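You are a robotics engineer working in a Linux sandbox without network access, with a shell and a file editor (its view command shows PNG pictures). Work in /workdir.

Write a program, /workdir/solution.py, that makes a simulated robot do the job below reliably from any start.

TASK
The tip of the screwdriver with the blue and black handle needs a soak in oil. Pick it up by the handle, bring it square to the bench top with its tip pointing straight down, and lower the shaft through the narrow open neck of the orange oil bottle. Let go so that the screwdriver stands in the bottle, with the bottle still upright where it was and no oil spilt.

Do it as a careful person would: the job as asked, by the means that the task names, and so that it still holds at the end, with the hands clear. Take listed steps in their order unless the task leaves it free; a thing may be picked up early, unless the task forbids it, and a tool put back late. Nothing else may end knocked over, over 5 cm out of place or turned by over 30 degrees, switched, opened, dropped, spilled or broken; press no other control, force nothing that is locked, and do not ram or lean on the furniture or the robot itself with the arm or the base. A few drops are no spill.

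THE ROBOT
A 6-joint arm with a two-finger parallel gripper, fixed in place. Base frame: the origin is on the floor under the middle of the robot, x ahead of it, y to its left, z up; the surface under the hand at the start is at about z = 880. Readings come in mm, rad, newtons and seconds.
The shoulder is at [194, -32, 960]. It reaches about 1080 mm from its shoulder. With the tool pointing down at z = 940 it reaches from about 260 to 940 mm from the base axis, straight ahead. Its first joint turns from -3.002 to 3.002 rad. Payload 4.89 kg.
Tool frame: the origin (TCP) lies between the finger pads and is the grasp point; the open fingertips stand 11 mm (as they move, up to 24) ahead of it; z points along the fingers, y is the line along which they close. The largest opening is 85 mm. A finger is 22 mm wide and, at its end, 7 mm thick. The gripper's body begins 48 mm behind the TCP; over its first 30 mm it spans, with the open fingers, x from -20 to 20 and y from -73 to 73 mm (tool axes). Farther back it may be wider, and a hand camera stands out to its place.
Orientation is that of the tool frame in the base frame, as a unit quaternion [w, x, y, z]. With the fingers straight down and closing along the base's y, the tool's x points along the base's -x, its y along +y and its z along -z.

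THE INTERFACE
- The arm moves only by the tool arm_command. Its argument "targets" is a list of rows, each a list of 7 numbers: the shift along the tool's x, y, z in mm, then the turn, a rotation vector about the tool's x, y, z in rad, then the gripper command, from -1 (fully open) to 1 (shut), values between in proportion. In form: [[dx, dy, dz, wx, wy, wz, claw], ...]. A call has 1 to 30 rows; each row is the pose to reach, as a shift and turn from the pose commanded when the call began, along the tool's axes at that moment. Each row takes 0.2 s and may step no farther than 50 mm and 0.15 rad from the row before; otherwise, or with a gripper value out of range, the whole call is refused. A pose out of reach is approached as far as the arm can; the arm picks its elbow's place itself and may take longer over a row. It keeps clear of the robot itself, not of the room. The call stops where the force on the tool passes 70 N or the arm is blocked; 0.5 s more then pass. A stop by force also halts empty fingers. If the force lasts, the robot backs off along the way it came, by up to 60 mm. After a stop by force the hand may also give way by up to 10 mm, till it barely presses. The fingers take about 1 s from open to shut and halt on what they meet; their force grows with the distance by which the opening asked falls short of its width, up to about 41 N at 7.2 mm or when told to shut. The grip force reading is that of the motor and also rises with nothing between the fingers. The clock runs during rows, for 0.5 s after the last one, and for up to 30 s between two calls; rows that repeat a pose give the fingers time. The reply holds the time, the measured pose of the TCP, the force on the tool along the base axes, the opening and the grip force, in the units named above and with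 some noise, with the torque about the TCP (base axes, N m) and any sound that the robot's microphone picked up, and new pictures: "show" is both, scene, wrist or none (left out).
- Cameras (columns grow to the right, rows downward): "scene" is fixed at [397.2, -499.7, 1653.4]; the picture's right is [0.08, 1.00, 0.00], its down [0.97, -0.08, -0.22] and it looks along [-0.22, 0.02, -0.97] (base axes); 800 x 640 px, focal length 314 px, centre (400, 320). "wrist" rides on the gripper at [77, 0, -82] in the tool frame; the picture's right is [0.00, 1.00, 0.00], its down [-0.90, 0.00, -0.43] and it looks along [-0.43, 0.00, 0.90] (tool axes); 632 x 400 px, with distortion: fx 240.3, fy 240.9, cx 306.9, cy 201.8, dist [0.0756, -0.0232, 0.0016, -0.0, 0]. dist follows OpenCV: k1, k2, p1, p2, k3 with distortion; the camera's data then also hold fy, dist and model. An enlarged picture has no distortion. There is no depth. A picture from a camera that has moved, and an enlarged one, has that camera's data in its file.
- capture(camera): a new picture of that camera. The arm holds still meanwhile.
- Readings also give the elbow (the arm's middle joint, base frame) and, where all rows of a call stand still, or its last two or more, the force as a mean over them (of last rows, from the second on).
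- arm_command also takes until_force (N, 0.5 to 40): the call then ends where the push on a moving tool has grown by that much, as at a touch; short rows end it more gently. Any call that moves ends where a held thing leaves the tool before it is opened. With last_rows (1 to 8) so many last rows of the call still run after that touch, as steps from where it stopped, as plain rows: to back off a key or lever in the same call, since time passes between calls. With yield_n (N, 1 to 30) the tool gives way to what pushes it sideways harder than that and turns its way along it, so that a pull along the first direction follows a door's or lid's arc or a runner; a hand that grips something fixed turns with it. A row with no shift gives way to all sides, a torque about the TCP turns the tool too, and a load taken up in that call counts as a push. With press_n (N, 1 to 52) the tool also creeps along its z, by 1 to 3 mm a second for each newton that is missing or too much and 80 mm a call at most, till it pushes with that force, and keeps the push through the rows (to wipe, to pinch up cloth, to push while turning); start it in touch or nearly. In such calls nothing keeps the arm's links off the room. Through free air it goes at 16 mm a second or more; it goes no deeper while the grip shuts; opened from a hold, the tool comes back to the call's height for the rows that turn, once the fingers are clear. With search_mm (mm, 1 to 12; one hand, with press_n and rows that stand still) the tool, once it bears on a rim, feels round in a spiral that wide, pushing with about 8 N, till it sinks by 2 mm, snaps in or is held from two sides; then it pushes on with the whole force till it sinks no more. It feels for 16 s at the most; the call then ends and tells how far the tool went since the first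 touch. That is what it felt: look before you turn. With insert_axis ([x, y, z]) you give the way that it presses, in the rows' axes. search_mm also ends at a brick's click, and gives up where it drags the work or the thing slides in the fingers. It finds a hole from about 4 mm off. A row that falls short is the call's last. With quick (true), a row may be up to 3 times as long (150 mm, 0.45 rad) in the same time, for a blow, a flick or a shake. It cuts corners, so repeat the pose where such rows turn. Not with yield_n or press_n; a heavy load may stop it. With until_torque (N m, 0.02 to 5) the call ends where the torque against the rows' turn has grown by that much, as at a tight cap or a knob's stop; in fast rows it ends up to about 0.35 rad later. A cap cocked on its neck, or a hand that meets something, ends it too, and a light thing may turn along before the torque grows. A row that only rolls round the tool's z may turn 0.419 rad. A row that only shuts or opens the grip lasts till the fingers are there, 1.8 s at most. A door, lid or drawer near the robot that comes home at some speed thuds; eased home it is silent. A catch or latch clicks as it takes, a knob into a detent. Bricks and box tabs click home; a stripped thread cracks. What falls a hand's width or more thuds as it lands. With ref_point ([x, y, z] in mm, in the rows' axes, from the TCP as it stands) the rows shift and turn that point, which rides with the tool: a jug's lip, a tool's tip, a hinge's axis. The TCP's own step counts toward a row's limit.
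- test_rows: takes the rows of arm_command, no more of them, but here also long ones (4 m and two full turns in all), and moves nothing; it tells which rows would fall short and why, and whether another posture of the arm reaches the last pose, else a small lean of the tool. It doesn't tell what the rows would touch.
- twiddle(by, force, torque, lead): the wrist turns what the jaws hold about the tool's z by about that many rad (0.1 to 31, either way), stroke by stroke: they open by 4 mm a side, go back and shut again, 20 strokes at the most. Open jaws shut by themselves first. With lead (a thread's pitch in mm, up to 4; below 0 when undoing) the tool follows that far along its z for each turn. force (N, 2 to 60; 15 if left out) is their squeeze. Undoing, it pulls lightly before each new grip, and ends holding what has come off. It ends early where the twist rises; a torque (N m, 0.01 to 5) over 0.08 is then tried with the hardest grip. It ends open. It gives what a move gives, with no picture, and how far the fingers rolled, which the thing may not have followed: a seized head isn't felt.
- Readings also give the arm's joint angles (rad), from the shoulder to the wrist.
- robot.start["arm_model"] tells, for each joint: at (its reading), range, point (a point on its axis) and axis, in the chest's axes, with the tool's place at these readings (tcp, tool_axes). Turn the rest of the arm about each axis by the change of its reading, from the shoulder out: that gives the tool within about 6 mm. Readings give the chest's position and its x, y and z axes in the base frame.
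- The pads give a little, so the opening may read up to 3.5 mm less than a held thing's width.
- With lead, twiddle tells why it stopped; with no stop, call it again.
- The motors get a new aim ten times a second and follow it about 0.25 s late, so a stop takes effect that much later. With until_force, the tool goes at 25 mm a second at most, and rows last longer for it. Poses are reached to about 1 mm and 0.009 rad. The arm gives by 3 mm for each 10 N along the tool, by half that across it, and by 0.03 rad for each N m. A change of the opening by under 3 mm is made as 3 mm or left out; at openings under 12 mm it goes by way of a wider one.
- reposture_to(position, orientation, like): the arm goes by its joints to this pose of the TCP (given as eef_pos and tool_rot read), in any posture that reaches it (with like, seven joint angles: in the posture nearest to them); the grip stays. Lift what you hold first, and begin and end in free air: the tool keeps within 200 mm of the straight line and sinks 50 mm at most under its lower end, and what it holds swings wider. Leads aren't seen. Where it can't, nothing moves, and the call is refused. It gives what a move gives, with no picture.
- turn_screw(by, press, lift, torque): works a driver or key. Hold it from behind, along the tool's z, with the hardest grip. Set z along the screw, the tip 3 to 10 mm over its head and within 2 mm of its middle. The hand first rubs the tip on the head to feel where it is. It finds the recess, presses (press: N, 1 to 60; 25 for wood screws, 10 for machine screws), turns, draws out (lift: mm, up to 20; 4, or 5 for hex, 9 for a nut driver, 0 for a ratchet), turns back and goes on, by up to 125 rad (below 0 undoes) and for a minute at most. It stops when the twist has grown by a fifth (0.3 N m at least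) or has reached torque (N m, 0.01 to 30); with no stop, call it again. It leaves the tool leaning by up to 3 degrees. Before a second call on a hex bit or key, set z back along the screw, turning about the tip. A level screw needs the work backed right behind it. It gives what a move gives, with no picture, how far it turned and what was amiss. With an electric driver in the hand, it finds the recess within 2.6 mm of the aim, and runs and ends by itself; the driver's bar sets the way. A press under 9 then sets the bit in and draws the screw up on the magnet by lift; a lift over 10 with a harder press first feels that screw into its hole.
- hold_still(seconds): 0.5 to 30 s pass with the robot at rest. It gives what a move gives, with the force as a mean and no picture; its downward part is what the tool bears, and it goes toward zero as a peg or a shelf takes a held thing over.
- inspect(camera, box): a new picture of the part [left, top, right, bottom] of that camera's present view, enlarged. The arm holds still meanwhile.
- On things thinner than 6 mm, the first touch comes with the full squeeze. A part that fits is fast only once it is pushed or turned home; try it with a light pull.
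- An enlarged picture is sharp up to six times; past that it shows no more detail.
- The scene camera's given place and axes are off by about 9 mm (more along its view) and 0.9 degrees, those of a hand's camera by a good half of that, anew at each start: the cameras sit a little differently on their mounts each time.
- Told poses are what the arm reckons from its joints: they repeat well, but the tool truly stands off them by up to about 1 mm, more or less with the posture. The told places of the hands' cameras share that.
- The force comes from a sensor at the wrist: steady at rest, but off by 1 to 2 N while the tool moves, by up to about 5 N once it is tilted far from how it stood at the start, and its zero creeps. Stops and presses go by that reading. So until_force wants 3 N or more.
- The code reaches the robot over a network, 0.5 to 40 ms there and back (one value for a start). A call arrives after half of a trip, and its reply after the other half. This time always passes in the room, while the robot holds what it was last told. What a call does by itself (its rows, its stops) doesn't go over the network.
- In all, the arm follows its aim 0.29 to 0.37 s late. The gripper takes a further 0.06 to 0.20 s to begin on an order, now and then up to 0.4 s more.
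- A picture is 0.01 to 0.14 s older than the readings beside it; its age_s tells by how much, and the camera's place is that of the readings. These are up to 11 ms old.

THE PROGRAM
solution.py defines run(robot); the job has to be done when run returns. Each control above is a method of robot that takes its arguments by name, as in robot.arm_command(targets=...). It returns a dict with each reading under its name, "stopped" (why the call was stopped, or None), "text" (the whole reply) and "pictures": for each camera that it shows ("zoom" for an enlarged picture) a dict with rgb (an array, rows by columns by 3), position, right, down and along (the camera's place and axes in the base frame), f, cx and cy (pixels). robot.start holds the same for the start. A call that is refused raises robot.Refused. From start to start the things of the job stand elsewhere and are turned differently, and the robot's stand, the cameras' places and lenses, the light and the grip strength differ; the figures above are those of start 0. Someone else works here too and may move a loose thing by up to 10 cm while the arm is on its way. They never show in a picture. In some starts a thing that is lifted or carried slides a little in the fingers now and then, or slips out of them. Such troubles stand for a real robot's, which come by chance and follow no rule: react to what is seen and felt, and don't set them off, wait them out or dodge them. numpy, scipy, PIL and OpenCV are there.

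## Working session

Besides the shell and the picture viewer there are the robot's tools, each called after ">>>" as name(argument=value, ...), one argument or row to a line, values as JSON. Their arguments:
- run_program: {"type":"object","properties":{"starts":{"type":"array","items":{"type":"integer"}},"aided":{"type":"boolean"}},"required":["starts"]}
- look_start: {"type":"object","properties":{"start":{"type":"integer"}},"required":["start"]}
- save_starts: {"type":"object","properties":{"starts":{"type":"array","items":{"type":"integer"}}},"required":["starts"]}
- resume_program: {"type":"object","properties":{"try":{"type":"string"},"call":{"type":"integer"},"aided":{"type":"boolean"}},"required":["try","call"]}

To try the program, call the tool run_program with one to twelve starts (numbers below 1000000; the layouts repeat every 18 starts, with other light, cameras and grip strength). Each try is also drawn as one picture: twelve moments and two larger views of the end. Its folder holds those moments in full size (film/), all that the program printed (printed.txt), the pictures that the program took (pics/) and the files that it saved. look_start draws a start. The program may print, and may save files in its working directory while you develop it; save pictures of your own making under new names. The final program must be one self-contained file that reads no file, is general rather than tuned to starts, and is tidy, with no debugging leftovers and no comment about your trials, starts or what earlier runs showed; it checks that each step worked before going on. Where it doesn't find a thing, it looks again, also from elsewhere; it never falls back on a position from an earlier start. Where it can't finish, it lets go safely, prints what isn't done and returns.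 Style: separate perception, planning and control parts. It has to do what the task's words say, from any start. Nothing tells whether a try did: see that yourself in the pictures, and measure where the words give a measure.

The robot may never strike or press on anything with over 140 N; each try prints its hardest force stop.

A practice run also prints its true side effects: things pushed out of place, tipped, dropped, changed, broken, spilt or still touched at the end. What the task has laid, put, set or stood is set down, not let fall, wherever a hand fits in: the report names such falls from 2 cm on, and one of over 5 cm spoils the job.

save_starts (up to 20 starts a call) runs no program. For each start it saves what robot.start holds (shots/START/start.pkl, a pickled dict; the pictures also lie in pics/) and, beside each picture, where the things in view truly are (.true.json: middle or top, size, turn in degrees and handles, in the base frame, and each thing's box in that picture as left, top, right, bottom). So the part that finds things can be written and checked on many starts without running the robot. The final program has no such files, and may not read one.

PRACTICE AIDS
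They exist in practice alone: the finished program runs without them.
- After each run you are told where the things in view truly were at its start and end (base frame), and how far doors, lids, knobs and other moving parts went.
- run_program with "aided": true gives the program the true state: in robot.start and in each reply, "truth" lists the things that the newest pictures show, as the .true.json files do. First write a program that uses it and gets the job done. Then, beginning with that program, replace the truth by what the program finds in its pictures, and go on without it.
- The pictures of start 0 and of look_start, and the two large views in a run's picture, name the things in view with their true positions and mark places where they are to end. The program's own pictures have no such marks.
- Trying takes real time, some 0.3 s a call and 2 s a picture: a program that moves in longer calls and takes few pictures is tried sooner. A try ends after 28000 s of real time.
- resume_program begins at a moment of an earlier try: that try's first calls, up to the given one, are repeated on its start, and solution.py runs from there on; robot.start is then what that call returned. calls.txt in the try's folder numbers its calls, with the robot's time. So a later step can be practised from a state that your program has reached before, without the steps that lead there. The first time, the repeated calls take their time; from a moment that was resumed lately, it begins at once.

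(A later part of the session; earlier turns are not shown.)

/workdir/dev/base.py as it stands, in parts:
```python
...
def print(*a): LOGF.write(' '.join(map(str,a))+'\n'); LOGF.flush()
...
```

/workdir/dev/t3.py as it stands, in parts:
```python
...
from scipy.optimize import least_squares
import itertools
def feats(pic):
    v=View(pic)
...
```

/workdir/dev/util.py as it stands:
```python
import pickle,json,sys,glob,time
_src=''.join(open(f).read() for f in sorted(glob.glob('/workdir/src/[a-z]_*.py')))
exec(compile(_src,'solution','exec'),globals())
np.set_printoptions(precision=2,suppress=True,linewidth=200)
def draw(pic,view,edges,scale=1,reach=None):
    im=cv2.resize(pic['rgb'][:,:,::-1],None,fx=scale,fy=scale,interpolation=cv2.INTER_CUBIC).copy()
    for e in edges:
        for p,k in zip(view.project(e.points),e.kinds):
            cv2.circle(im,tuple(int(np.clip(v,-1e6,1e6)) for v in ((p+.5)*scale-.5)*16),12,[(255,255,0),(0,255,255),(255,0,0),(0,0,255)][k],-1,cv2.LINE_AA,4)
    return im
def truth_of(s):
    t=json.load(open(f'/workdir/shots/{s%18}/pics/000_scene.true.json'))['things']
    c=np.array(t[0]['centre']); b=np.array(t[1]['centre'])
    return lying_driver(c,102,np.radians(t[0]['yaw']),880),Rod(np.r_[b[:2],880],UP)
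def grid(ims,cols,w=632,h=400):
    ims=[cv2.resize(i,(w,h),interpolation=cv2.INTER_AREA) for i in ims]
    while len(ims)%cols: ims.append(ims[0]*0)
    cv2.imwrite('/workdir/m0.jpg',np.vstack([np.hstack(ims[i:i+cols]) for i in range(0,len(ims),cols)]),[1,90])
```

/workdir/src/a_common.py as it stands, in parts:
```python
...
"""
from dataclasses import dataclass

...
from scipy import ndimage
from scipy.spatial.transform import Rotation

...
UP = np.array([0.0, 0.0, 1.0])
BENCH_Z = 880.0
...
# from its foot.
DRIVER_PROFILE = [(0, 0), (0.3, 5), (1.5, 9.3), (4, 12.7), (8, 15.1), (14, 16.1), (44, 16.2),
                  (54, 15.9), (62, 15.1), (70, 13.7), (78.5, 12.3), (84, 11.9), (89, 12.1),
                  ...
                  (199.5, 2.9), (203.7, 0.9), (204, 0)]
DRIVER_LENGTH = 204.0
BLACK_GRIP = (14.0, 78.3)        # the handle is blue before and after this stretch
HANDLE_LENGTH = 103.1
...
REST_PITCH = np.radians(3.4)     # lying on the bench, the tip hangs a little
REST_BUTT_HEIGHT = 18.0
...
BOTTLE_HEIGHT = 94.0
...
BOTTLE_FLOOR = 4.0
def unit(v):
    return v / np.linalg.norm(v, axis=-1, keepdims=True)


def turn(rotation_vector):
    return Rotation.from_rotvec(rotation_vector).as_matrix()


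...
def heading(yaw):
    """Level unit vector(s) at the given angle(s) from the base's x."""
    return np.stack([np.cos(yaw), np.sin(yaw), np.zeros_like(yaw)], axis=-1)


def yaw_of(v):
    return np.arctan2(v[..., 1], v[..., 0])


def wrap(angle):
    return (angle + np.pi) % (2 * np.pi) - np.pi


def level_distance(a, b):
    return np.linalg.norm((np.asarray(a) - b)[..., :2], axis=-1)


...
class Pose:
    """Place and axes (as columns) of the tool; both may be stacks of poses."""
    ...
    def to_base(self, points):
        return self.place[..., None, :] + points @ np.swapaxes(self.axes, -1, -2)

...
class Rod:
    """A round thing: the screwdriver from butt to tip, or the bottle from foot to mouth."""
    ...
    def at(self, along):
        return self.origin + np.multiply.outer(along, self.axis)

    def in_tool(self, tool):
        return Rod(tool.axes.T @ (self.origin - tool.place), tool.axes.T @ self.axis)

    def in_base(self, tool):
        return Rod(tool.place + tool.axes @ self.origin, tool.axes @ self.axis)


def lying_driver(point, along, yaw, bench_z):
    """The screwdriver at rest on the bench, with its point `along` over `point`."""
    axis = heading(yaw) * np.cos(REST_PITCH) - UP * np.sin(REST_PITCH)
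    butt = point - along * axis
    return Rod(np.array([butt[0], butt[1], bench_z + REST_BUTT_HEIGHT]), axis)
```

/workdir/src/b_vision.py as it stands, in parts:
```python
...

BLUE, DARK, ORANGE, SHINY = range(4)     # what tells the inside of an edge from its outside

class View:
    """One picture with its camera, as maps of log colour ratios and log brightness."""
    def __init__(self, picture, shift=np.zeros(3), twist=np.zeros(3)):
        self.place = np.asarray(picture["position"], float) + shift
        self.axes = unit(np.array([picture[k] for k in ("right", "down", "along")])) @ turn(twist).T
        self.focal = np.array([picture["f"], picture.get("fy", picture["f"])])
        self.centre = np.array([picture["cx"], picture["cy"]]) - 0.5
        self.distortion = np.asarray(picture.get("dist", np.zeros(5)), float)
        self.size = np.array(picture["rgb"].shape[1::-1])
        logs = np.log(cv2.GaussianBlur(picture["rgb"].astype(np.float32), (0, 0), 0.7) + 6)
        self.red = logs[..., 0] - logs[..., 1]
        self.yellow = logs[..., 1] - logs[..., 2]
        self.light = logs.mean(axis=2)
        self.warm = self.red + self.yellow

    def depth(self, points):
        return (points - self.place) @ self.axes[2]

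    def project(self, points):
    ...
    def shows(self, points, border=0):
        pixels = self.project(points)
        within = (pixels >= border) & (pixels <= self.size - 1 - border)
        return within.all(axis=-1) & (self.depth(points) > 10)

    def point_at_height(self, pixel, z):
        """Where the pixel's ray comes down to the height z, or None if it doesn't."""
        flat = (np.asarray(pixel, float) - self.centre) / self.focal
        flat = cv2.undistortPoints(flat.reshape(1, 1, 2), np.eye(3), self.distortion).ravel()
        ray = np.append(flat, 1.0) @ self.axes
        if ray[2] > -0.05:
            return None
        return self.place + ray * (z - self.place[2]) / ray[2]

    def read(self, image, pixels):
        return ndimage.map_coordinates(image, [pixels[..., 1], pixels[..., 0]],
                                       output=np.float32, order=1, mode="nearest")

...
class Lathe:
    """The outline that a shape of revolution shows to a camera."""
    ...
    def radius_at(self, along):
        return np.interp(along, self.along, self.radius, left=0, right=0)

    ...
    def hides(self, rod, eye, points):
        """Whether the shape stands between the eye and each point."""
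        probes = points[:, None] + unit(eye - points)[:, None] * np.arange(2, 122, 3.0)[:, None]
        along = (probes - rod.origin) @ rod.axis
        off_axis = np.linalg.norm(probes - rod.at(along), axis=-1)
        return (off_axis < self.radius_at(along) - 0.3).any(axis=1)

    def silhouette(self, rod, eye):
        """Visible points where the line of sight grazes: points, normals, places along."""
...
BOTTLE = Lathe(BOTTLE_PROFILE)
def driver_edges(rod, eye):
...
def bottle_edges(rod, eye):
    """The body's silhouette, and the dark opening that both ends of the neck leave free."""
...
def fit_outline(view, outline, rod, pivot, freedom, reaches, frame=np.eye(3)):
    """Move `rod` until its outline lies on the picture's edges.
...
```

View /workdir/m0.jpg

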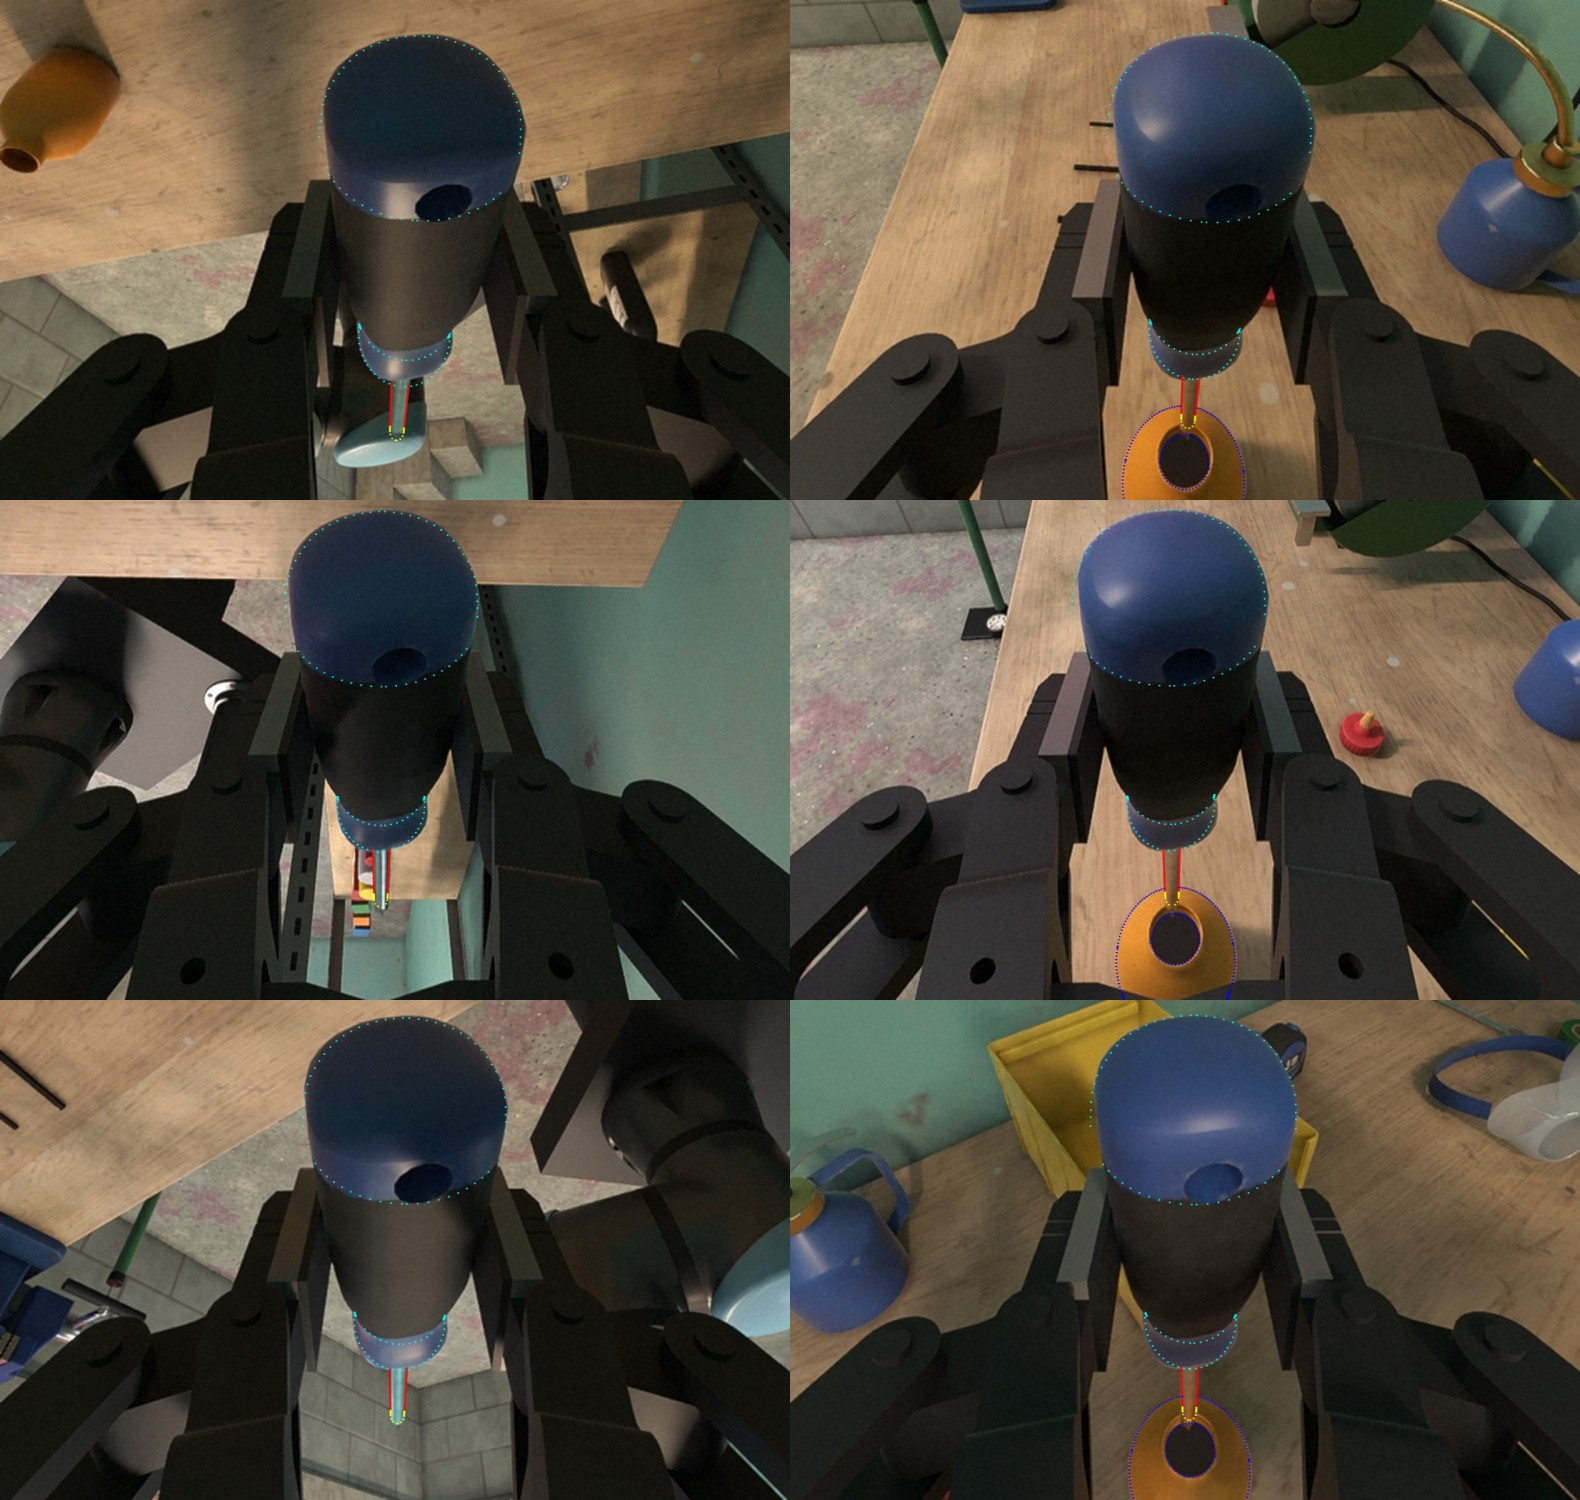

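```bash
cd /workdir && cat > dev/t7.py <<'EOF'
exec(open('dev/util.py').read())
from scipy.optimize import least_squares
cal=pickle.load(open('dev/cal.pkl','rb')); cal[0]=pickle.load(open('dev/cal0.pkl','rb'))
def held_edges(rod,eye):
    e=driver_edges(rod,eye); al=(e.points-rod.origin)@rod.axis
    return e[((e.kinds!=DARK)&(e.kinds!=SHINY))]
cases=[]
for s in range(8):
    x=cal[s]; L=pickle.load(open(f'runs/006_start{s}/log.pkl','rb')); seen=set()
    for e in L:
        t=e['tag']
        if t in seen: continue
        seen.add(t)
        v=View(e['pic'],e['R']@x[:3],e['R']@x[3:]); tool=Pose(e['p'],e['R'])
        if t in('pre_z','near'): cases.append((t,v,tool,truth_of(s)[0]))
        if t in('closed_z','lift2_z','hover_z2') and s in (0,1,3,4,7):
            T={k['name']:k for k in e['truth']}; hp=tool.axes.T@(T['cross screwdriver']['handles'][0]-tool.place)
            a=np.radians(18.2); ax=np.array([-np.cos(a),0,np.sin(a)]); cases.append((t,v,tool,Rod(hp*[1,0,1]-45.5*ax,ax).in_base(tool)))
base=np.array(DRIVER_PROFILE,float)
def setm(p):
    global DRIVER,BLACK_GRIP
    q=base.copy(); q[:,1]*=np.interp(q[:,0],[0,14,44,78,103,103.1],[1+p[1]/16,1+p[0]/16,1+p[0]/32,1+p[4]/12,1+p[4]/12,1])
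    DRIVER=Lathe(q); BLACK_GRIP=(14+p[2],78.3+p[3]); return q
def res(p,show=False):
    setm(p); out=[]
    for t,v,tool,r0 in cases:
        lying=t in('pre_z','near')
        r,sup=fit_outline(v,driver_edges if lying else held_edges,r0,45.5,[8,3,8,.02,.2,.03],[4,3,2,2],tool.axes)
        h,h0=r.in_tool(tool),r0.in_tool(tool); d=h.at(45.5)-h0.at(45.5)
        out.append(np.array([d[0]/2,d[2]/2,np.degrees(np.arcsin(h.axis[2])-np.arcsin(h0.axis[2]))])*(.5 if lying else 1))
        if show: print(t,out[-1],round(sup,2))
    return np.r_[np.ravel(out),p/.7]
p=np.zeros(5)
for it in range(3):
    r=res(p); J=np.array([(res(p+.4*e)-r)/.4 for e in np.eye(5)]).T
    p=p-np.linalg.lstsq(J,r,rcond=None)[0]; print(p,r@r)
r=res(p,1); print(r@r); print(setm(p).round(1).tolist(),BLACK_GRIP)
EOF
python dev/t7.py
```

```text
[ 0.52  2.51  0.1  -0.42 -0.83] 181.5978302108345
[ 0.54  1.94  1.21 -0.03 -0.67] 66.88934056931816
[ 0.55  1.91  1.35 -0.25 -0.71] 59.5168826299562
pre_z [-0.26  0.28  0.12] 0.96
near [-0.11 -0.04  0.28] 0.95
closed_z [ 0.04 -0.45 -0.54] 0.74
lift2_z [-0.18 -0.25 -0.59] 0.82
hover_z2 [0.58 0.11 0.29] 0.79
pre_z [-0.04  0.48  0.24] 0.86
near [-0.4   0.75 -0.16] 0.9
closed_z [-0.09  1.51 -2.3 ] 0.73
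lift2_z [ 0.12 -0.01  0.24] 0.81
hover_z2 [0.53 0.22 0.74] 0.81
pre_z [-0.03  0.29  0.09] 0.95
near [ 0.17 -0.11  0.03] 0.87
pre_z [-0.04  0.35  0.11] 0.95
near [0.   0.14 0.09] 0.91
closed_z [ 0.61 -0.4  -0.23] 0.75
lift2_z [ 0.18  0.21 -0.11] 0.72
hover_z2 [ 0.87  0.31 -0.05] 0.83
pre_z [ 0.87  1.16 -0.15] 0.82
near [1.15 0.57 0.22] 0.8
closed_z [2.58 0.57 0.12] 0.81
lift2_z [ 2.32  0.81 -0.17] 0.83
hover_z2 [2.12 0.68 0.58] 0.77
pre_z [-0.06  0.24 -0.03] 0.87
near [ 0.14 -0.52  0.38] 0.88
pre_z [-0.01  0.47  0.04] 0.84
near [ 0.2  -0.25  0.21] 0.88
pre_z [ 0.2   0.35 -0.12] 0.86
near [ 0.46 -0.58  0.26] 0.84
closed_z [ 0.71 -1.29 -0.11] 0.71
lift2_z [ 0.85 -1.41 -0.09] 0.79
hover_z2 [ 1.64 -0.93  0.59] 0.81
58.637210522543086
[[0.0, 0.0], [0.3, 5.6], [1.5, 10.3], [4.0, 13.9], [8.0, 16.2], [14.0, 16.7], [44.0, 16.5], [54.0, 15.8], [62.0, 14.7], [70.0, 13.1], [78.5, 11.6], [84.0, 11.2], [89.0, 11.4], [95.0, 11.9], [99.0, 11.3], [101.7, 9.3], [102.8, 6.1], [103.1, 3.0], [103.6, 2.9], [199.5, 2.9], [203.7, 0.9], [204.0, 0.0]] (np.float64(15.351894014867383), np.float64(78.04550538742089))
```

```bash
cd /workdir && python - <<'EOF'
s=open('src/a_common.py').read()
a=s.index('DRIVER_PROFILE ='); b=s.index('DRIVER_LENGTH')
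s=s[:a]+'''DRIVER_PROFILE = [(0, 0), (0.3, 5.6), (1.5, 10.3), (4, 13.9), (8, 16.2), (14, 16.7), (44, 16.5),
                  (54, 15.8), (62, 14.8), (70, 13.3), (78.5, 11.7), (84, 11.3), (89, 11.5),
                  (95, 12), (99, 11.4), (101.7, 9.3), (102.8, 6.1), (103.1, 3), (103.6, 2.9),
                  (199.5, 2.9), (203.7, 0.9), (204, 0)]
'''+s[b:]
s=s.replace('BLACK_GRIP = (14.0, 78.3) ','BLACK_GRIP = (15.3, 78.1) ')
s=s.replace('from scipy.spatial.transform import Rotation','from scipy.optimize import least_squares\nfrom scipy.spatial.transform import Rotation')
open('src/a_common.py','w').write(s)
s=open('src/b_vision.py').read()
s=s.replace('''        self.red = logs[..., 0] - logs[..., 1]
        self.yellow = logs[..., 1] - logs[..., 2]
        self.light = logs.mean(axis=2)
        self.warm = self.red + self.yellow
''','''        red, yellow = logs[..., 0] - logs[..., 1], logs[..., 1] - logs[..., 2]
        self.light = logs.mean(axis=2)
        # The bench's wood serves as a grey card against the camera's colour cast.
        wood = (abs(red - WOOD[0]) < 0.15) & (abs(yellow - WOOD[1]) < 0.2) & (self.light > 4.2)
        found = [np.median(m[wood]) for m in (red, yellow, self.light)] if wood.mean() > 0.04 else WOOD
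        self.red, self.yellow, self.light = (
            m + np.float32(want - got) for m, want, got in zip((red, yellow, self.light), WOOD, found))
        self.warm = self.red + self.yellow
''').replace('''BLUE, DARK, ORANGE, SHINY = range(4) ''','''WOOD = (0.22, 0.3, 4.8)                  # log red/green, log green/blue, log brightness
BLUE, DARK, ORANGE, SHINY = range(4) ''')
open('src/b_vision.py','w').write(s)
EOF
cat > dev/t8.py <<'EOF'
exec(open('dev/util.py').read())
def bare(v):
    r,y,l=(cv2.GaussianBlur(m,(0,0),1) for m in (v.red,v.yellow,v.light))
    shade=np.clip(WOOD[2]-l,0,1)
    return (r>0.13-0.13*shade)&(r<0.33)&(y>0.19-.06*shade)&(y<0.46)&(l>3.6)
ims=[]
for s,t in [(0,'survey1'),(1,'survey2'),(2,'survey0'),(3,'survey2'),(4,'survey2'),(5,'pre'),(6,'survey2'),(7,'pre'),(3,'pre')]:
    e={e['tag']:e for e in pickle.load(open(f'runs/006_start{s}/log.pkl','rb'))}[t]
    v=View(e['pic']); im=e['pic']['rgb'][:,:,::-1].copy(); m=bare(v); im[~m]=im[~m]*.6+np.array([100,0,100]); ims.append(im)
for s in (0,9,21,28,32,14):
    p=pickle.load(open(f'shots/{s}/start.pkl','rb'))['pictures']['scene']
    v=View(p); im=p['rgb'][:,:,::-1].copy(); m=bare(v); im[~m]=im[~m]*.6+np.array([100,0,100]); ims.append(im)
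grid(ims,3,560,360)
EOF
python dev/t8.py
```

```text
(no output)
```

View /workdir/m0.jpg

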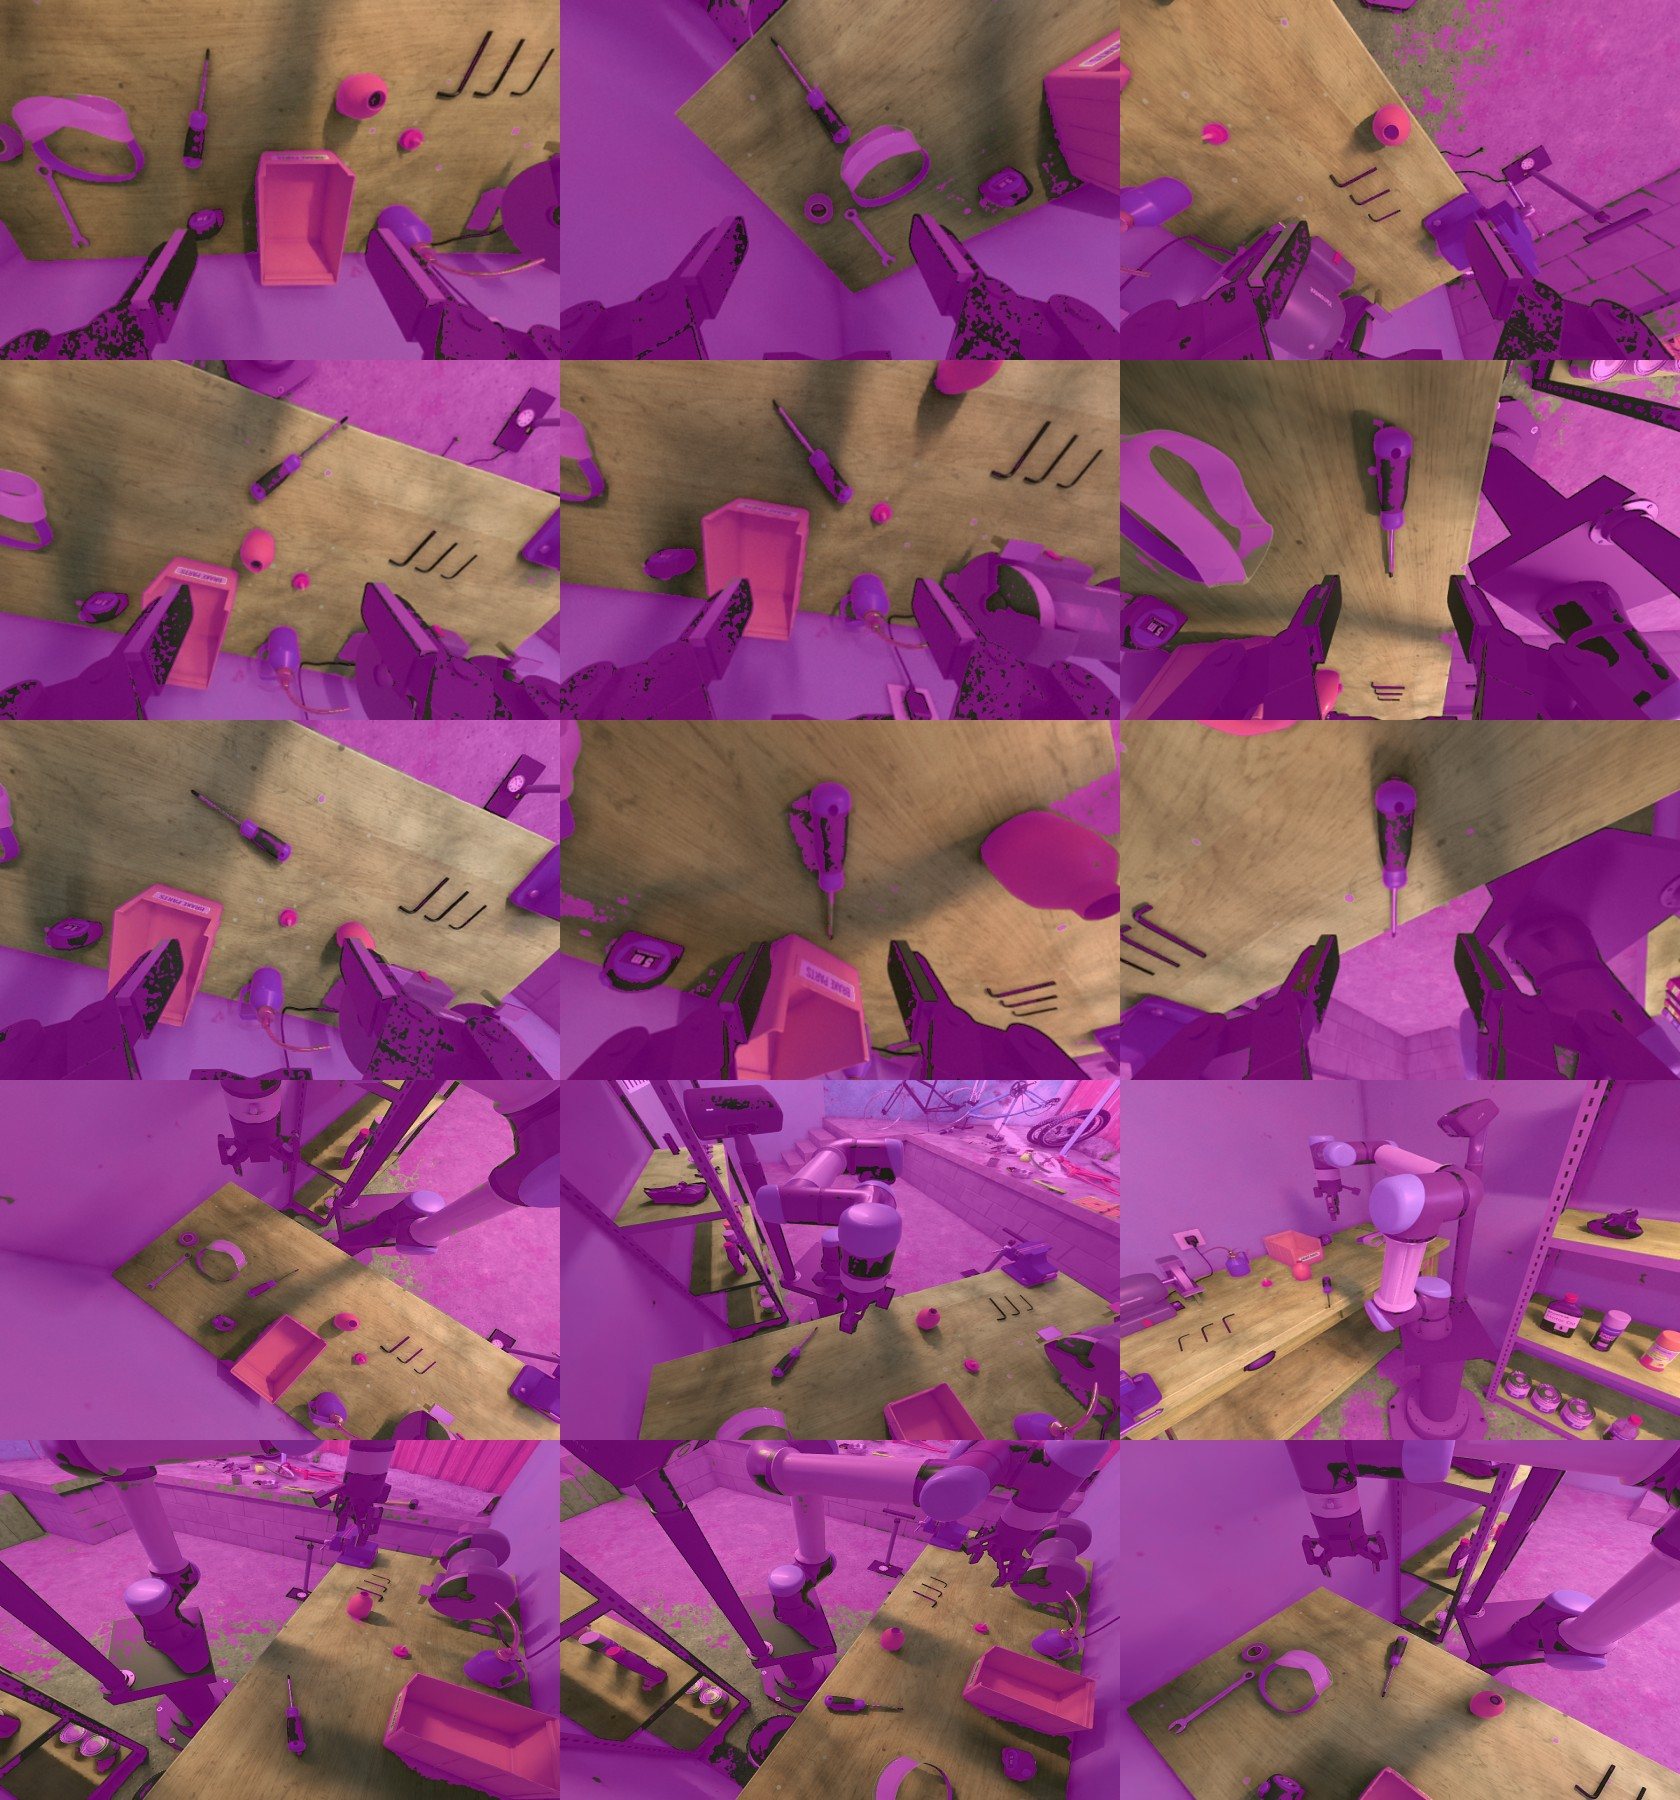

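```bash
cd /workdir && cat > src/c_find.py <<'EOF'
# ======================================================================================
# Perception: finding the screwdriver and the bottle
# ======================================================================================

# Likely shifts and turns for `fit_outline`
STANDING = (25, 25, 1, 0.002, 0.002, 0.002)
LYING = (12, 12, 1.5, 0.01, 0.01, 0.15)
HELD = (10, 3, 10, 0.02, 0.25, 0.04)


def ramp(values, low, high):
    return np.clip((values - low) / (high - low), 0, 1)


def blob_points(view, mask, least_area, z):
    """The middles of the mask's patches, taken to lie at the height z, within reach."""
    _, _, stats, centres = cv2.connectedComponentsWithStats(mask.astype(np.uint8))
    points = [view.point_at_height(c, z) for c in centres[1:][stats[1:, -1] >= least_area]]
    return [p for p in points if p is not None and np.linalg.norm(p[:2]) < 1100]


def orange_map(view):
    hue = view.red / np.maximum(view.yellow, 0.05)
    return ramp(view.warm, 0.75, 0.95) * ramp(hue, 0.3, 0.38) * ramp(-hue, -1.3, -1.0)


def find_bottle(view):
    """The upright bottle and how sure that is (0 to 1), or (None, 0)."""
    orange, found = orange_map(view), (None, 0.0)
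    for point in blob_points(view, orange > 0.5, 40, BENCH_Z + BOTTLE_HEIGHT / 2):
        guess = Rod(np.append(point[:2], BENCH_Z), UP)
        bottle, support = fit_outline(view, bottle_edges, guess, 0, STANDING, (20, 14, 8, 5, 4))
        outline, normals, _ = BOTTLE.silhouette(bottle, view.place)
        filled = view.read(orange, view.project(outline - 7 * normals)).mean()
        clear = 1 - view.read(orange, view.project(outline + 9 * normals)).mean()
        sure = support * filled * clear * view.shows(outline).mean()
        if sure > max(found[1], 0.3):
            found = (bottle, sure)
    return found


def handle_likeness(view, blue, butts, axes):
    """How much each of the given poses shows blue, black, blue with bench on both sides."""
    sides = unit(np.cross(axes, view.place - butts))
    tops = np.cross(sides, axes)

    def mean(image, places, across):
        along, across = (grid.ravel() for grid in np.meshgrid(places, across))
        height = np.sqrt(np.maximum(DRIVER.radius_at(along) ** 2 - across ** 2, 0))
        points = butts[:, None] + sum(
            v[:, None] * k[:, None] for v, k in ((axes, along), (sides, across), (tops, height)))
        return (view.read(image, view.project(points)) * view.shows(points)).mean(axis=1)

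    grip, beside = np.arange(26.0, 70, 7), [-25.0, 25.0]
    contrast = mean(view.light, grip, beside) - mean(view.light, grip, [-6.0, 0.0, 6.0])
    return (mean(blue, [6.0, 10.0], [-6.0, 0.0, 6.0]) * mean(blue, [86.0, 91.0, 96.0], [-3.0, 3.0])
            * ramp(contrast, 0.0, 0.35) * (1 - mean(blue, grip, [0.0]))
            * (1 - mean(blue, [5.0, 50.0, 90.0, 120.0], beside)) ** 2)


def find_driver(view):
    """The screwdriver lying on the bench and how sure that is (0 to 1), or (None, 0)."""
    blue = ramp(-view.warm, -0.15, 0.1)
    yaws, anchors = (g.ravel() for g in np.meshgrid(np.arange(0, 2 * np.pi, 0.06), [4, 10, 86, 93]))
    guesses = []
    for point in blob_points(view, blue > 0.6, 4, BENCH_Z + 22):
        rods = lying_driver(point, anchors, yaws)
        likeness = handle_likeness(view, blue, rods.origin, rods.axis)
        best = np.argmax(likeness)
        guesses.append((likeness[best], Rod(rods.origin[best], rods.axis[best])))
    found = (None, 0.0)
    for likeness, guess in sorted(guesses, key=lambda g: -g[0])[:4]:
        if likeness > 0.05:
            driver, support = fit_outline(view, driver_edges, guess, 50, LYING, (10, 7, 5, 4, 3))
            likeness = handle_likeness(view, blue, driver.origin[None], driver.axis[None])[0]
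            sure = support * np.sqrt(likeness)
            if sure > max(found[1], 0.45):
                found = (driver, sure)
    return found


def held_edges(rod, eye):
    """The screwdriver's edges that neither the fingers nor reflections disturb."""
    edges = driver_edges(rod, eye)
    return edges[edges.kinds == BLUE]


def fit_held_driver(view, tool, expected):
    """The screwdriver between the fingers, which may have slid from the expected pose."""
    pivot = (tool.place - expected.origin) @ expected.axis
    found = (expected, 0.0)
    for swing in (0, 0.12, -0.12, 0.25, -0.25, 0.4, -0.4):
        axis = turn(swing * tool.axes[:, 1]) @ expected.axis
        guess = Rod(expected.at(pivot) - pivot * axis, axis)
        fit = fit_outline(view, held_edges, guess, pivot, HELD, (8, 6, 4, 3, 2, 2), tool.axes)
        found = max(found, fit, key=lambda f: f[1])
        if found[1] > 0.7:
            break
    return found


def fit_bottle_past_driver(view, driver, expected):
    """The bottle as it shows between the fingers, behind the held screwdriver."""
    def outline(rod, eye):
        edges = bottle_edges(rod, eye)
        return edges[~DRIVER.hides(driver, eye, edges.points)]

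    return fit_outline(view, outline, expected, 0, STANDING, (14, 10, 7, 5, 3, 2, 2))


def fit_standing_driver(view, bottle):
    """The screwdriver standing in the bottle, leaning whichever way, and its support."""
    def outline(rod, eye):
        edges = driver_edges(rod, eye)
        return edges[(edges.points - rod.origin) @ rod.axis < HANDLE_LENGTH]

    fits = []
    for lean in (np.zeros(3), *heading(np.arange(6) * np.pi / 3)):
        axis = unit(-UP - 0.13 * lean)
        tip = bottle.at(BOTTLE_FLOOR) - 3 * lean
        fits.append(fit_outline(view, outline, Rod(tip - DRIVER_LENGTH * axis, axis), HANDLE_LENGTH,
                                (5, 5, 3, 0.1, 0.1, 0.01), (12, 9, 6, 4, 3, 2)))
    return max(fits, key=lambda fit: fit[1])


# ======================================================================================
# Perception: the hand camera's mount, and what stands on the bench
# ======================================================================================

def finger_mask(view, tool):
    """The part of a hand camera's picture that the open hand may cover."""
    mask = np.zeros(view.size[::-1], np.uint8)
    boxes = [((-16, 16), (side * 24, side * 58), (-45, 24)) for side in (-1, 1)]
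    boxes += [((-22, 22), (-90, 90), (-60, -42))]
    boxes += [((-22, 22), (side * 40, side * 95), (-60, -15)) for side in (-1, 1)]
    for box in boxes:
        corners = view.project(tool.to_base(np.array(list(itertools.product(*box)), float)))
        cv2.fillConvexPoly(mask, cv2.convexHull(corners.astype(np.int32)), 1)
    return mask > 0


class Mount:
    """The hand camera's offset from its told place, learnt from the bench's grain.

    Marks seen in several pictures have to fall on the same spot of the bench top.
    """
    LIKELY = np.array([6, 6, 6, 0.01, 0.01, 0.01])

    def __init__(self):
        self.error = np.zeros(6)         # shift and turn, in tool axes
        self.shots, self.pairs = [], []

    def view(self, picture, tool):
        return View(picture, tool.axes @ self.error[:3], tool.axes @ self.error[3:])

    @staticmethod
    def on_bench(shot, marks, error):
        view, tool, rays, _ = shot
        place = view.place + tool.axes @ error[:3]
        rays = rays[marks] @ turn(tool.axes @ error[3:]).T
        return place[:2] + rays[:, :2] * (BENCH_Z - place[2]) / np.minimum(rays[:, 2:], -0.05)

    def learn(self, picture, tool):
        view = View(picture)
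        grain = np.clip(128 + 500 * (view.light - cv2.GaussianBlur(view.light, (0, 0), 12)), 0, 255)
        on_wood = cv2.blur(wood_mask(view, tool).astype(np.float32), (15, 15)) > 0.6
        marks, looks = cv2.SIFT_create(1500, contrastThreshold=0.02).detectAndCompute(
            grain.astype(np.uint8), on_wood.astype(np.uint8))
        if len(marks) < 20:
            return
        shot = (view, tool, view.rays(np.array([mark.pt for mark in marks]) - 0.25), looks)
        for earlier in self.shots:
            spots = [self.on_bench(s, slice(None), np.zeros(6)) for s in (shot, earlier)]
            near = (cdist(*spots) < 45).astype(np.uint8)
            matches = [(m[0].queryIdx, m[0].trainIdx)
                       for m in cv2.BFMatcher().knnMatch(looks, earlier[3], 2, mask=near)
                       if len(m) == 2 and m[0].distance < 0.7 * m[1].distance]
            if len(matches) >= 10:
                self.pairs.append((shot, earlier, *np.array(matches).T))
        self.shots.append(shot)
        if self.pairs:
            self.solve()

    def solve(self):
        def misses(error):
            gaps = [self.on_bench(a, i, error) - self.on_bench(b, j, error) for a, b, i, j in self.pairs]
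            return np.concatenate([*(gap.ravel() for gap in gaps), 3 * error / self.LIKELY])

        error = np.zeros(6)
        for scale in (8, 3, 1.5):
            error = least_squares(misses, error, loss="cauchy", f_scale=scale, x_scale=self.LIKELY).x
        if np.all(np.abs(error) < 4 * self.LIKELY):
            self.error = error


def wood_mask(view, tool):
    """Pixels of a hand camera's picture that show bare bench, lit or shaded."""
    red, yellow, light = (cv2.GaussianBlur(m, (0, 0), 1) for m in (view.red, view.yellow, view.light))
    shade = np.clip(WOOD[2] - light, 0, 1)
    wood = ((red > 0.13 - 0.15 * shade) & (red < 0.34) & (yellow > 0.19 - 0.06 * shade)
            & (yellow < 0.48) & (light > 3.8))
    return cv2.medianBlur(wood.astype(np.uint8), 5).astype(bool) & ~finger_mask(view, tool)


def free_mask(view, tool, driver, bottle):
    """Pixels whose rays meet nothing but the bench, the screwdriver or the bottle."""
    mask = wood_mask(view, tool).astype(np.uint8)
    for shape, rod in ((DRIVER, driver), (BOTTLE, bottle)):
        if rod is not None:
            points, normals, _ = shape.silhouette(rod, view.place)
            points = (points + 6 * normals)[view.depth(points) > 40]
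            if len(points):
                cv2.fillConvexPoly(mask, cv2.convexHull(view.project(points).astype(np.int32)), 1)
    return mask.astype(bool) & ~finger_mask(view, tool)


class HeightMap:
    """How high things may stand on each spot of the bench, as far as pictures rule out.

    Rays that end on bare bench have crossed free air. What lies beyond the bench counts as
    a wall, but for the gap between the bench and the robot.
    """
    CELL, HALF, TALLEST, WALL = 8.0, 1280.0, 300.0, 2000.0

    def __init__(self, sights, column):
        """`sights` holds (view, free mask) pairs; `column` is where the arm is mounted."""
        ticks = np.arange(-self.HALF, self.HALF, self.CELL)
        self.spots = np.stack([*np.meshgrid(ticks, ticks, indexing="ij"),
                               np.full((len(ticks),) * 2, BENCH_Z)], axis=-1)
        votes = self.count_free(sights, self.spots)
        self.bare = cv2.morphologyEx((votes >= min(2, len(sights))).astype(np.uint8),
                                     cv2.MORPH_OPEN, self.disc(24))
        bench = self.outline_of(self.bare)
        self.inset = cv2.distanceTransform(bench, cv2.DIST_L2, 5) * self.CELL
        self.height = np.full(bench.shape, self.WALL, np.float32)
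        self.height[self.gap_before(bench, column)] = 0
        self.height[level_distance(self.spots, column) < 150] = self.WALL
        levels = np.arange(0, self.TALLEST + 1, 10)
        free = self.count_free(sights, self.spots[bench > 0][:, None] + np.outer(levels, UP)) > 0
        free[:, -1] = True
        self.height[bench > 0] = levels[np.argmax(free, axis=1)]
        self.height = cv2.morphologyEx(self.height, cv2.MORPH_OPEN, np.ones((2, 2), np.uint8))
        self.widened = {}

    @staticmethod
    def count_free(sights, points):
        votes = np.zeros(points.shape[:-1], int)
        for view, mask in sights:
            shown = view.shows(points)
            columns, rows = np.rint(view.project(points[shown])).astype(int).T
            votes[shown] += mask[rows, columns]
        return votes

    def disc(self, radius):
        return cv2.getStructuringElement(cv2.MORPH_ELLIPSE, (2 * round(radius / self.CELL) + 1,) * 2)

    @staticmethod
    def outline_of(bare):
        """The convex outline of the bare patches that are not stray ones, filled."""
        _, labels, stats, _ = cv2.connectedComponentsWithStats(bare)
        areas = np.append(0, stats[1:, -1])
        bench = np.zeros_like(bare)
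        if areas.any():
            cells = cv2.findNonZero((areas > 0.25 * areas.max()).astype(np.uint8)[labels])
            cv2.fillConvexPoly(bench, cv2.convexHull(cells), 1)
        return bench

    def gap_before(self, bench, column):
        """Cells on the way from the arm's column to the bench."""
        gap = np.zeros_like(bench)
        cells = np.vstack([np.argwhere(bench), np.stack(self.cells(column))[None]])
        cv2.fillConvexPoly(gap, cv2.convexHull(cells[:, ::-1].astype(np.int32)), 1)
        return gap > 0

    def cells(self, points):
        index = np.rint((points[..., :2] + self.HALF) / self.CELL).astype(int)
        index = np.clip(index, 0, len(self.spots) - 1)
        return index[..., 0], index[..., 1]

    def top_within(self, points, radius):
        """The greatest height above the bench within that radius of each point."""
        if radius not in self.widened:
            self.widened[radius] = cv2.dilate(self.height, self.disc(radius))
        return self.widened[radius][self.cells(points)]

    def from_edge(self, points):
        return self.inset[self.cells(points)]


EOF
python - <<'EOF'
s=open('/workdir/src/a_common.py').read()
s=s.replace('from dataclasses import dataclass','import itertools\nfrom dataclasses import dataclass').replace('from scipy.spatial.transform','from scipy.spatial.distance import cdist\nfrom scipy.spatial.transform')
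a=s.index('def lying_driver')
s=s[:a]+'''def lying_driver(point, along, yaw):
    """The screwdriver at rest on the bench, with its point `along` over `point`."""
    axis = heading(yaw) * np.cos(REST_PITCH) - UP * np.sin(REST_PITCH)
    butt = point - np.asarray(along)[..., None] * axis
    butt[..., 2] = BENCH_Z + REST_BUTT_HEIGHT
    return Rod(butt, axis)


'''
open('/workdir/src/a_common.py','w').write(s)
s=open('/workdir/src/b_vision.py').read()
s=s.replace('''    def point_at_height(self, pixel, z):
        """Where the pixel's ray comes down to the height z, or None if it doesn't."""
        flat = (np.asarray(pixel, float) - self.centre) / self.focal
        flat = cv2.undistortPoints(flat.reshape(1, 1, 2), np.eye(3), self.distortion).ravel()
        ray = np.append(flat, 1.0) @ self.axes
''','''    def rays(self, pixels):
        bent = (pixels - self.centre) / self.focal
        flat = cv2.undistortPoints(bent[:, None], np.eye(3), self.distortion)[:, 0]
        return flat @ self.axes[:2] + self.axes[2]

    def point_at_height(self, pixel, z):
        """Where the pixel's ray comes down to the height z, or None if it doesn't."""
        ray = self.rays(pixel[None])[0]
''')
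open('/workdir/src/b_vision.py','w').write(s.rstrip('\n')+'\n\n\n')
s=open('/workdir/dev/util.py').read().replace(",np.radians(t[0]['yaw']),880)",",np.radians(t[0]['yaw']))")
open('/workdir/dev/util.py','w').write(s)
EOF
cat > dev/t9.py <<'EOF'
exec(open('dev/util.py').read())
def rep(v,s):
    d0,b0=truth_of(s); t0=time.time(); d,sd=find_driver(v); b,sb=find_bottle(v)
    a=f"D {level_distance(d.at(50),d0.at(50)):.0f} {np.degrees(wrap(yaw_of(d.axis)-yaw_of(d0.axis))):.0f} {sd:.2f}" if d else ('D MISS' if v.shows(d0.at(np.array([0,100.]))).all() else 'D -')
    c=f"B {level_distance(b.origin,b0.origin):.0f} {sb:.2f}" if b else ('B MISS' if v.shows(b0.at(np.array([0,94.]))).all() else 'B -')
    return f"{a:16s} {c:11s}|"
for s in range(36):
    P=pickle.load(open(f'shots/{s}/start.pkl','rb'))['pictures']
    out=[rep(View(P[k]),s) for k in ('scene','wrist')]
    if s<8:
        L={e['tag']:e for e in pickle.load(open(f'runs/006_start{s}/log.pkl','rb'))}
        out+=[rep(View(L[t]['pic']),s) for t in('survey0','survey1','survey2','pre')]
    print(s,*out)
EOF
time python dev/t9.py
```

```text
0 D 10 -1 1.00     B 10 0.50  | D 5 0 0.98       B 10 0.81  | D 5 -1 0.97      B 4 0.51   | D 1 -0 0.98      B 7 0.42   | D 3 -0 0.98      B 8 0.32   | D MISS           B 8 0.63   |
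1 D 27 1 1.00      B 31 0.78  | D -              B 13 0.40  | D -              B 9 0.56   | D 9 0 0.97       B 11 0.49  | D 9 -0 0.93      B -        | D 9 0 0.92       B -        |
2 D 27 1 0.95      B 28 0.74  | D 4 -1 0.98      B 3 0.65   | D -              B 5 0.50   | D 4 -1 0.98      B 3 0.55   | D 3 -1 0.96      B 2 0.83   | D 2 1 0.75       B -        |
3 D MISS           B MISS     | D 6 0 0.98       B 4 0.68   | D 9 -0 0.63      B 5 0.56   | D 7 0 0.98       B 3 0.55   | D 6 0 0.97       B 2 0.65   | D 6 -0 0.93      B -        |
4 D 9 -0 0.71      B 13 0.59  | D 5 0 0.98       B 4 0.65   | D 4 0 0.98       B 2 0.46   | D 4 0 0.99       B 6 0.41   | D 4 -0 0.91      B -        | D 6 1 0.85       B -        |
5 D 8 -2 0.92      B 5 0.46   | D 977 -1 0.52    B 2 0.79   | D -              B 1 0.51   | D 5 -1 0.96      B 4 0.55   | D 3 -0 0.94      B -        | D 3 -1 0.90      B -        |
6 D 12 -177 0.67   B 14 0.54  | D 7 -0 0.99      B 5 0.54   | D -              B 6 0.49   | D 7 -1 0.99      B 5 0.50   | D 6 -1 1.00      B MISS     | D 6 -0 0.95      B -        |
7 D 15 1 0.93      B 12 0.72  | D 3 1 0.96       B 5 0.54   | D 5 1 0.98       B 5 0.54   | D 5 1 0.97       B 5 0.54   | D 5 1 0.96       B MISS     | D 4 0 0.81       B 7 0.56   |
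8 D 15 1 0.91      B 11 0.62  | D -              B 6 0.52   |
9 D 16 -1 0.99     B 24 0.68  | D -              B 8 0.72   |
10 D 20 -175 0.60   B 12 0.93  | D -              B 6 0.77   |
11 D 17 0 0.68      B 8 0.57   | D 6 0 0.76       B MISS     |
12 D 7 -1 1.00      B 8 0.46   | D -              B 7 0.52   |
13 D 17 0 0.96      B 18 0.46  | D -              B 10 0.59  |
14 D 4 -1 0.85      B 8 0.44   | D 3 -0 0.92      B MISS     |
15 D 9 -1 0.70      B 19 0.48  | D 5 -1 0.94      B MISS     |
16 D 10 -1 0.99     B 19 0.50  | D -              B 8 0.43   |
17 D 8 0 0.88       B 12 0.36  | D 10 -1 0.96     B MISS     |
18 D 9 0 1.00       B 11 0.45  | D 7 -1 0.98      B 5 0.91   |
19 D 11 -0 0.98     B 21 0.53  | D 5 -1 0.89      B 5 0.59   |
20 D 19 -1 0.87     B 27 0.67  | D 15 -1 0.99     B 7 0.61   |
21 D 27 179 0.79    B 30 0.57  | D 9 -1 0.98      B 10 0.46  |
22 D 22 -0 0.95     B 27 0.57  | D 17 -0 0.70     B 16 0.81  |
23 D 9 -0 0.93      B 12 0.50  | D -              B 12 0.55  |
24 D 11 -178 0.66   B 16 0.61  | D 5 -1 0.98      B 3 0.76   |
25 D 6 -0 0.98      B 7 0.40   | D 2 1 0.94       B 9 0.60   |
26 D 6 0 0.97       B 18 0.69  | D 6 0 0.94       B 11 0.64  |
27 D 15 -1 1.00     B 14 0.67  | D -              B 4 0.46   |
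28 D 7 0 0.95       B 5 0.88   | D -              B 10 0.37  |
29 D 5 0 0.98       B 8 0.46   | D 6 0 0.89       B MISS     |
30 D 6 0 0.89       B 18 0.52  | D -              B 5 0.49   |
31 D 22 -1 0.98     B 23 0.50  | D 3 0 0.92       B MISS     |
32 D 6 -0 0.99      B 6 0.61   | D -              B -        |
33 D 13 0 0.90      B 16 0.59  | D -              B 8 0.54   |
34 D 11 -1 0.96     B 6 0.61   | D -              B -        |
35 D 9 0 0.90       B 16 0.57  | D -              B 6 0.49   |
real	0m41.223s
user	0m41.056s
sys	0m0.333s
```

```bash
cd /workdir && cat > dev/t10.py <<'EOF'
exec(open('dev/util.py').read())
ims=[]
def show(p,s):
    v=View(p); im=p['rgb'][:,:,::-1].copy(); blue=ramp(-v.warm,-.15,.1); o=orange_map(v)
    im[blue>.6]=(255,100,0); im[o>.5]=(0,0,255); ims.append(im)
    d0,b0=truth_of(s); d,sup=fit_outline(v,driver_edges,d0,50,LYING,(10,7,5,4,3)); print(s,sup,handle_likeness(v,blue,d.origin[None],d.axis[None]), v.read(v.warm,v.project(d.at(np.array([5,30,50,90.])))))
L=lambda s:{e['tag']:e['pic'] for e in pickle.load(open(f'runs/006_start{s}/log.pkl','rb'))}
S=lambda s:pickle.load(open(f'shots/{s}/start.pkl','rb'))['pictures']
show(L(0)['pre'],0); show(L(0)['survey2'],0); show(S(5)['wrist'],5); show(S(11)['wrist'],11); show(S(17)['wrist'],17); show(S(29)['wrist'],29); show(S(3)['scene'],3); show(S(6)['scene'],6); show(L(7)['survey2'],7)
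grid(ims,3,560,360)
EOF
python dev/t10.py
```

```text
0 0.9079842799580364 [0.95] [-0.53  0.26  0.26 -0.12]
0 0.9821524263978286 [0.99] [-0.52  0.24  0.18 -0.52]
5 0.0 [0.] [0.45 0.45 0.45 0.45]
11 0.8978458310208215 [0.14] [-0.33  0.27  0.26 -0.38]
17 0.8662054679357792 [1.] [-0.39  0.26  0.24 -0.47]
29 0.9099989473860952 [0.96] [-0.48  0.27  0.26 -0.47]
3 0.877057415695378 [0.1] [ 0.35  0.47  0.48 -0.27]
6 0.8394445824367857 [0.4] [ 0.11  0.27  0.29 -0.51]
7 0.9579867696917517 [1.] [-0.5   0.21  0.23 -0.46]
```

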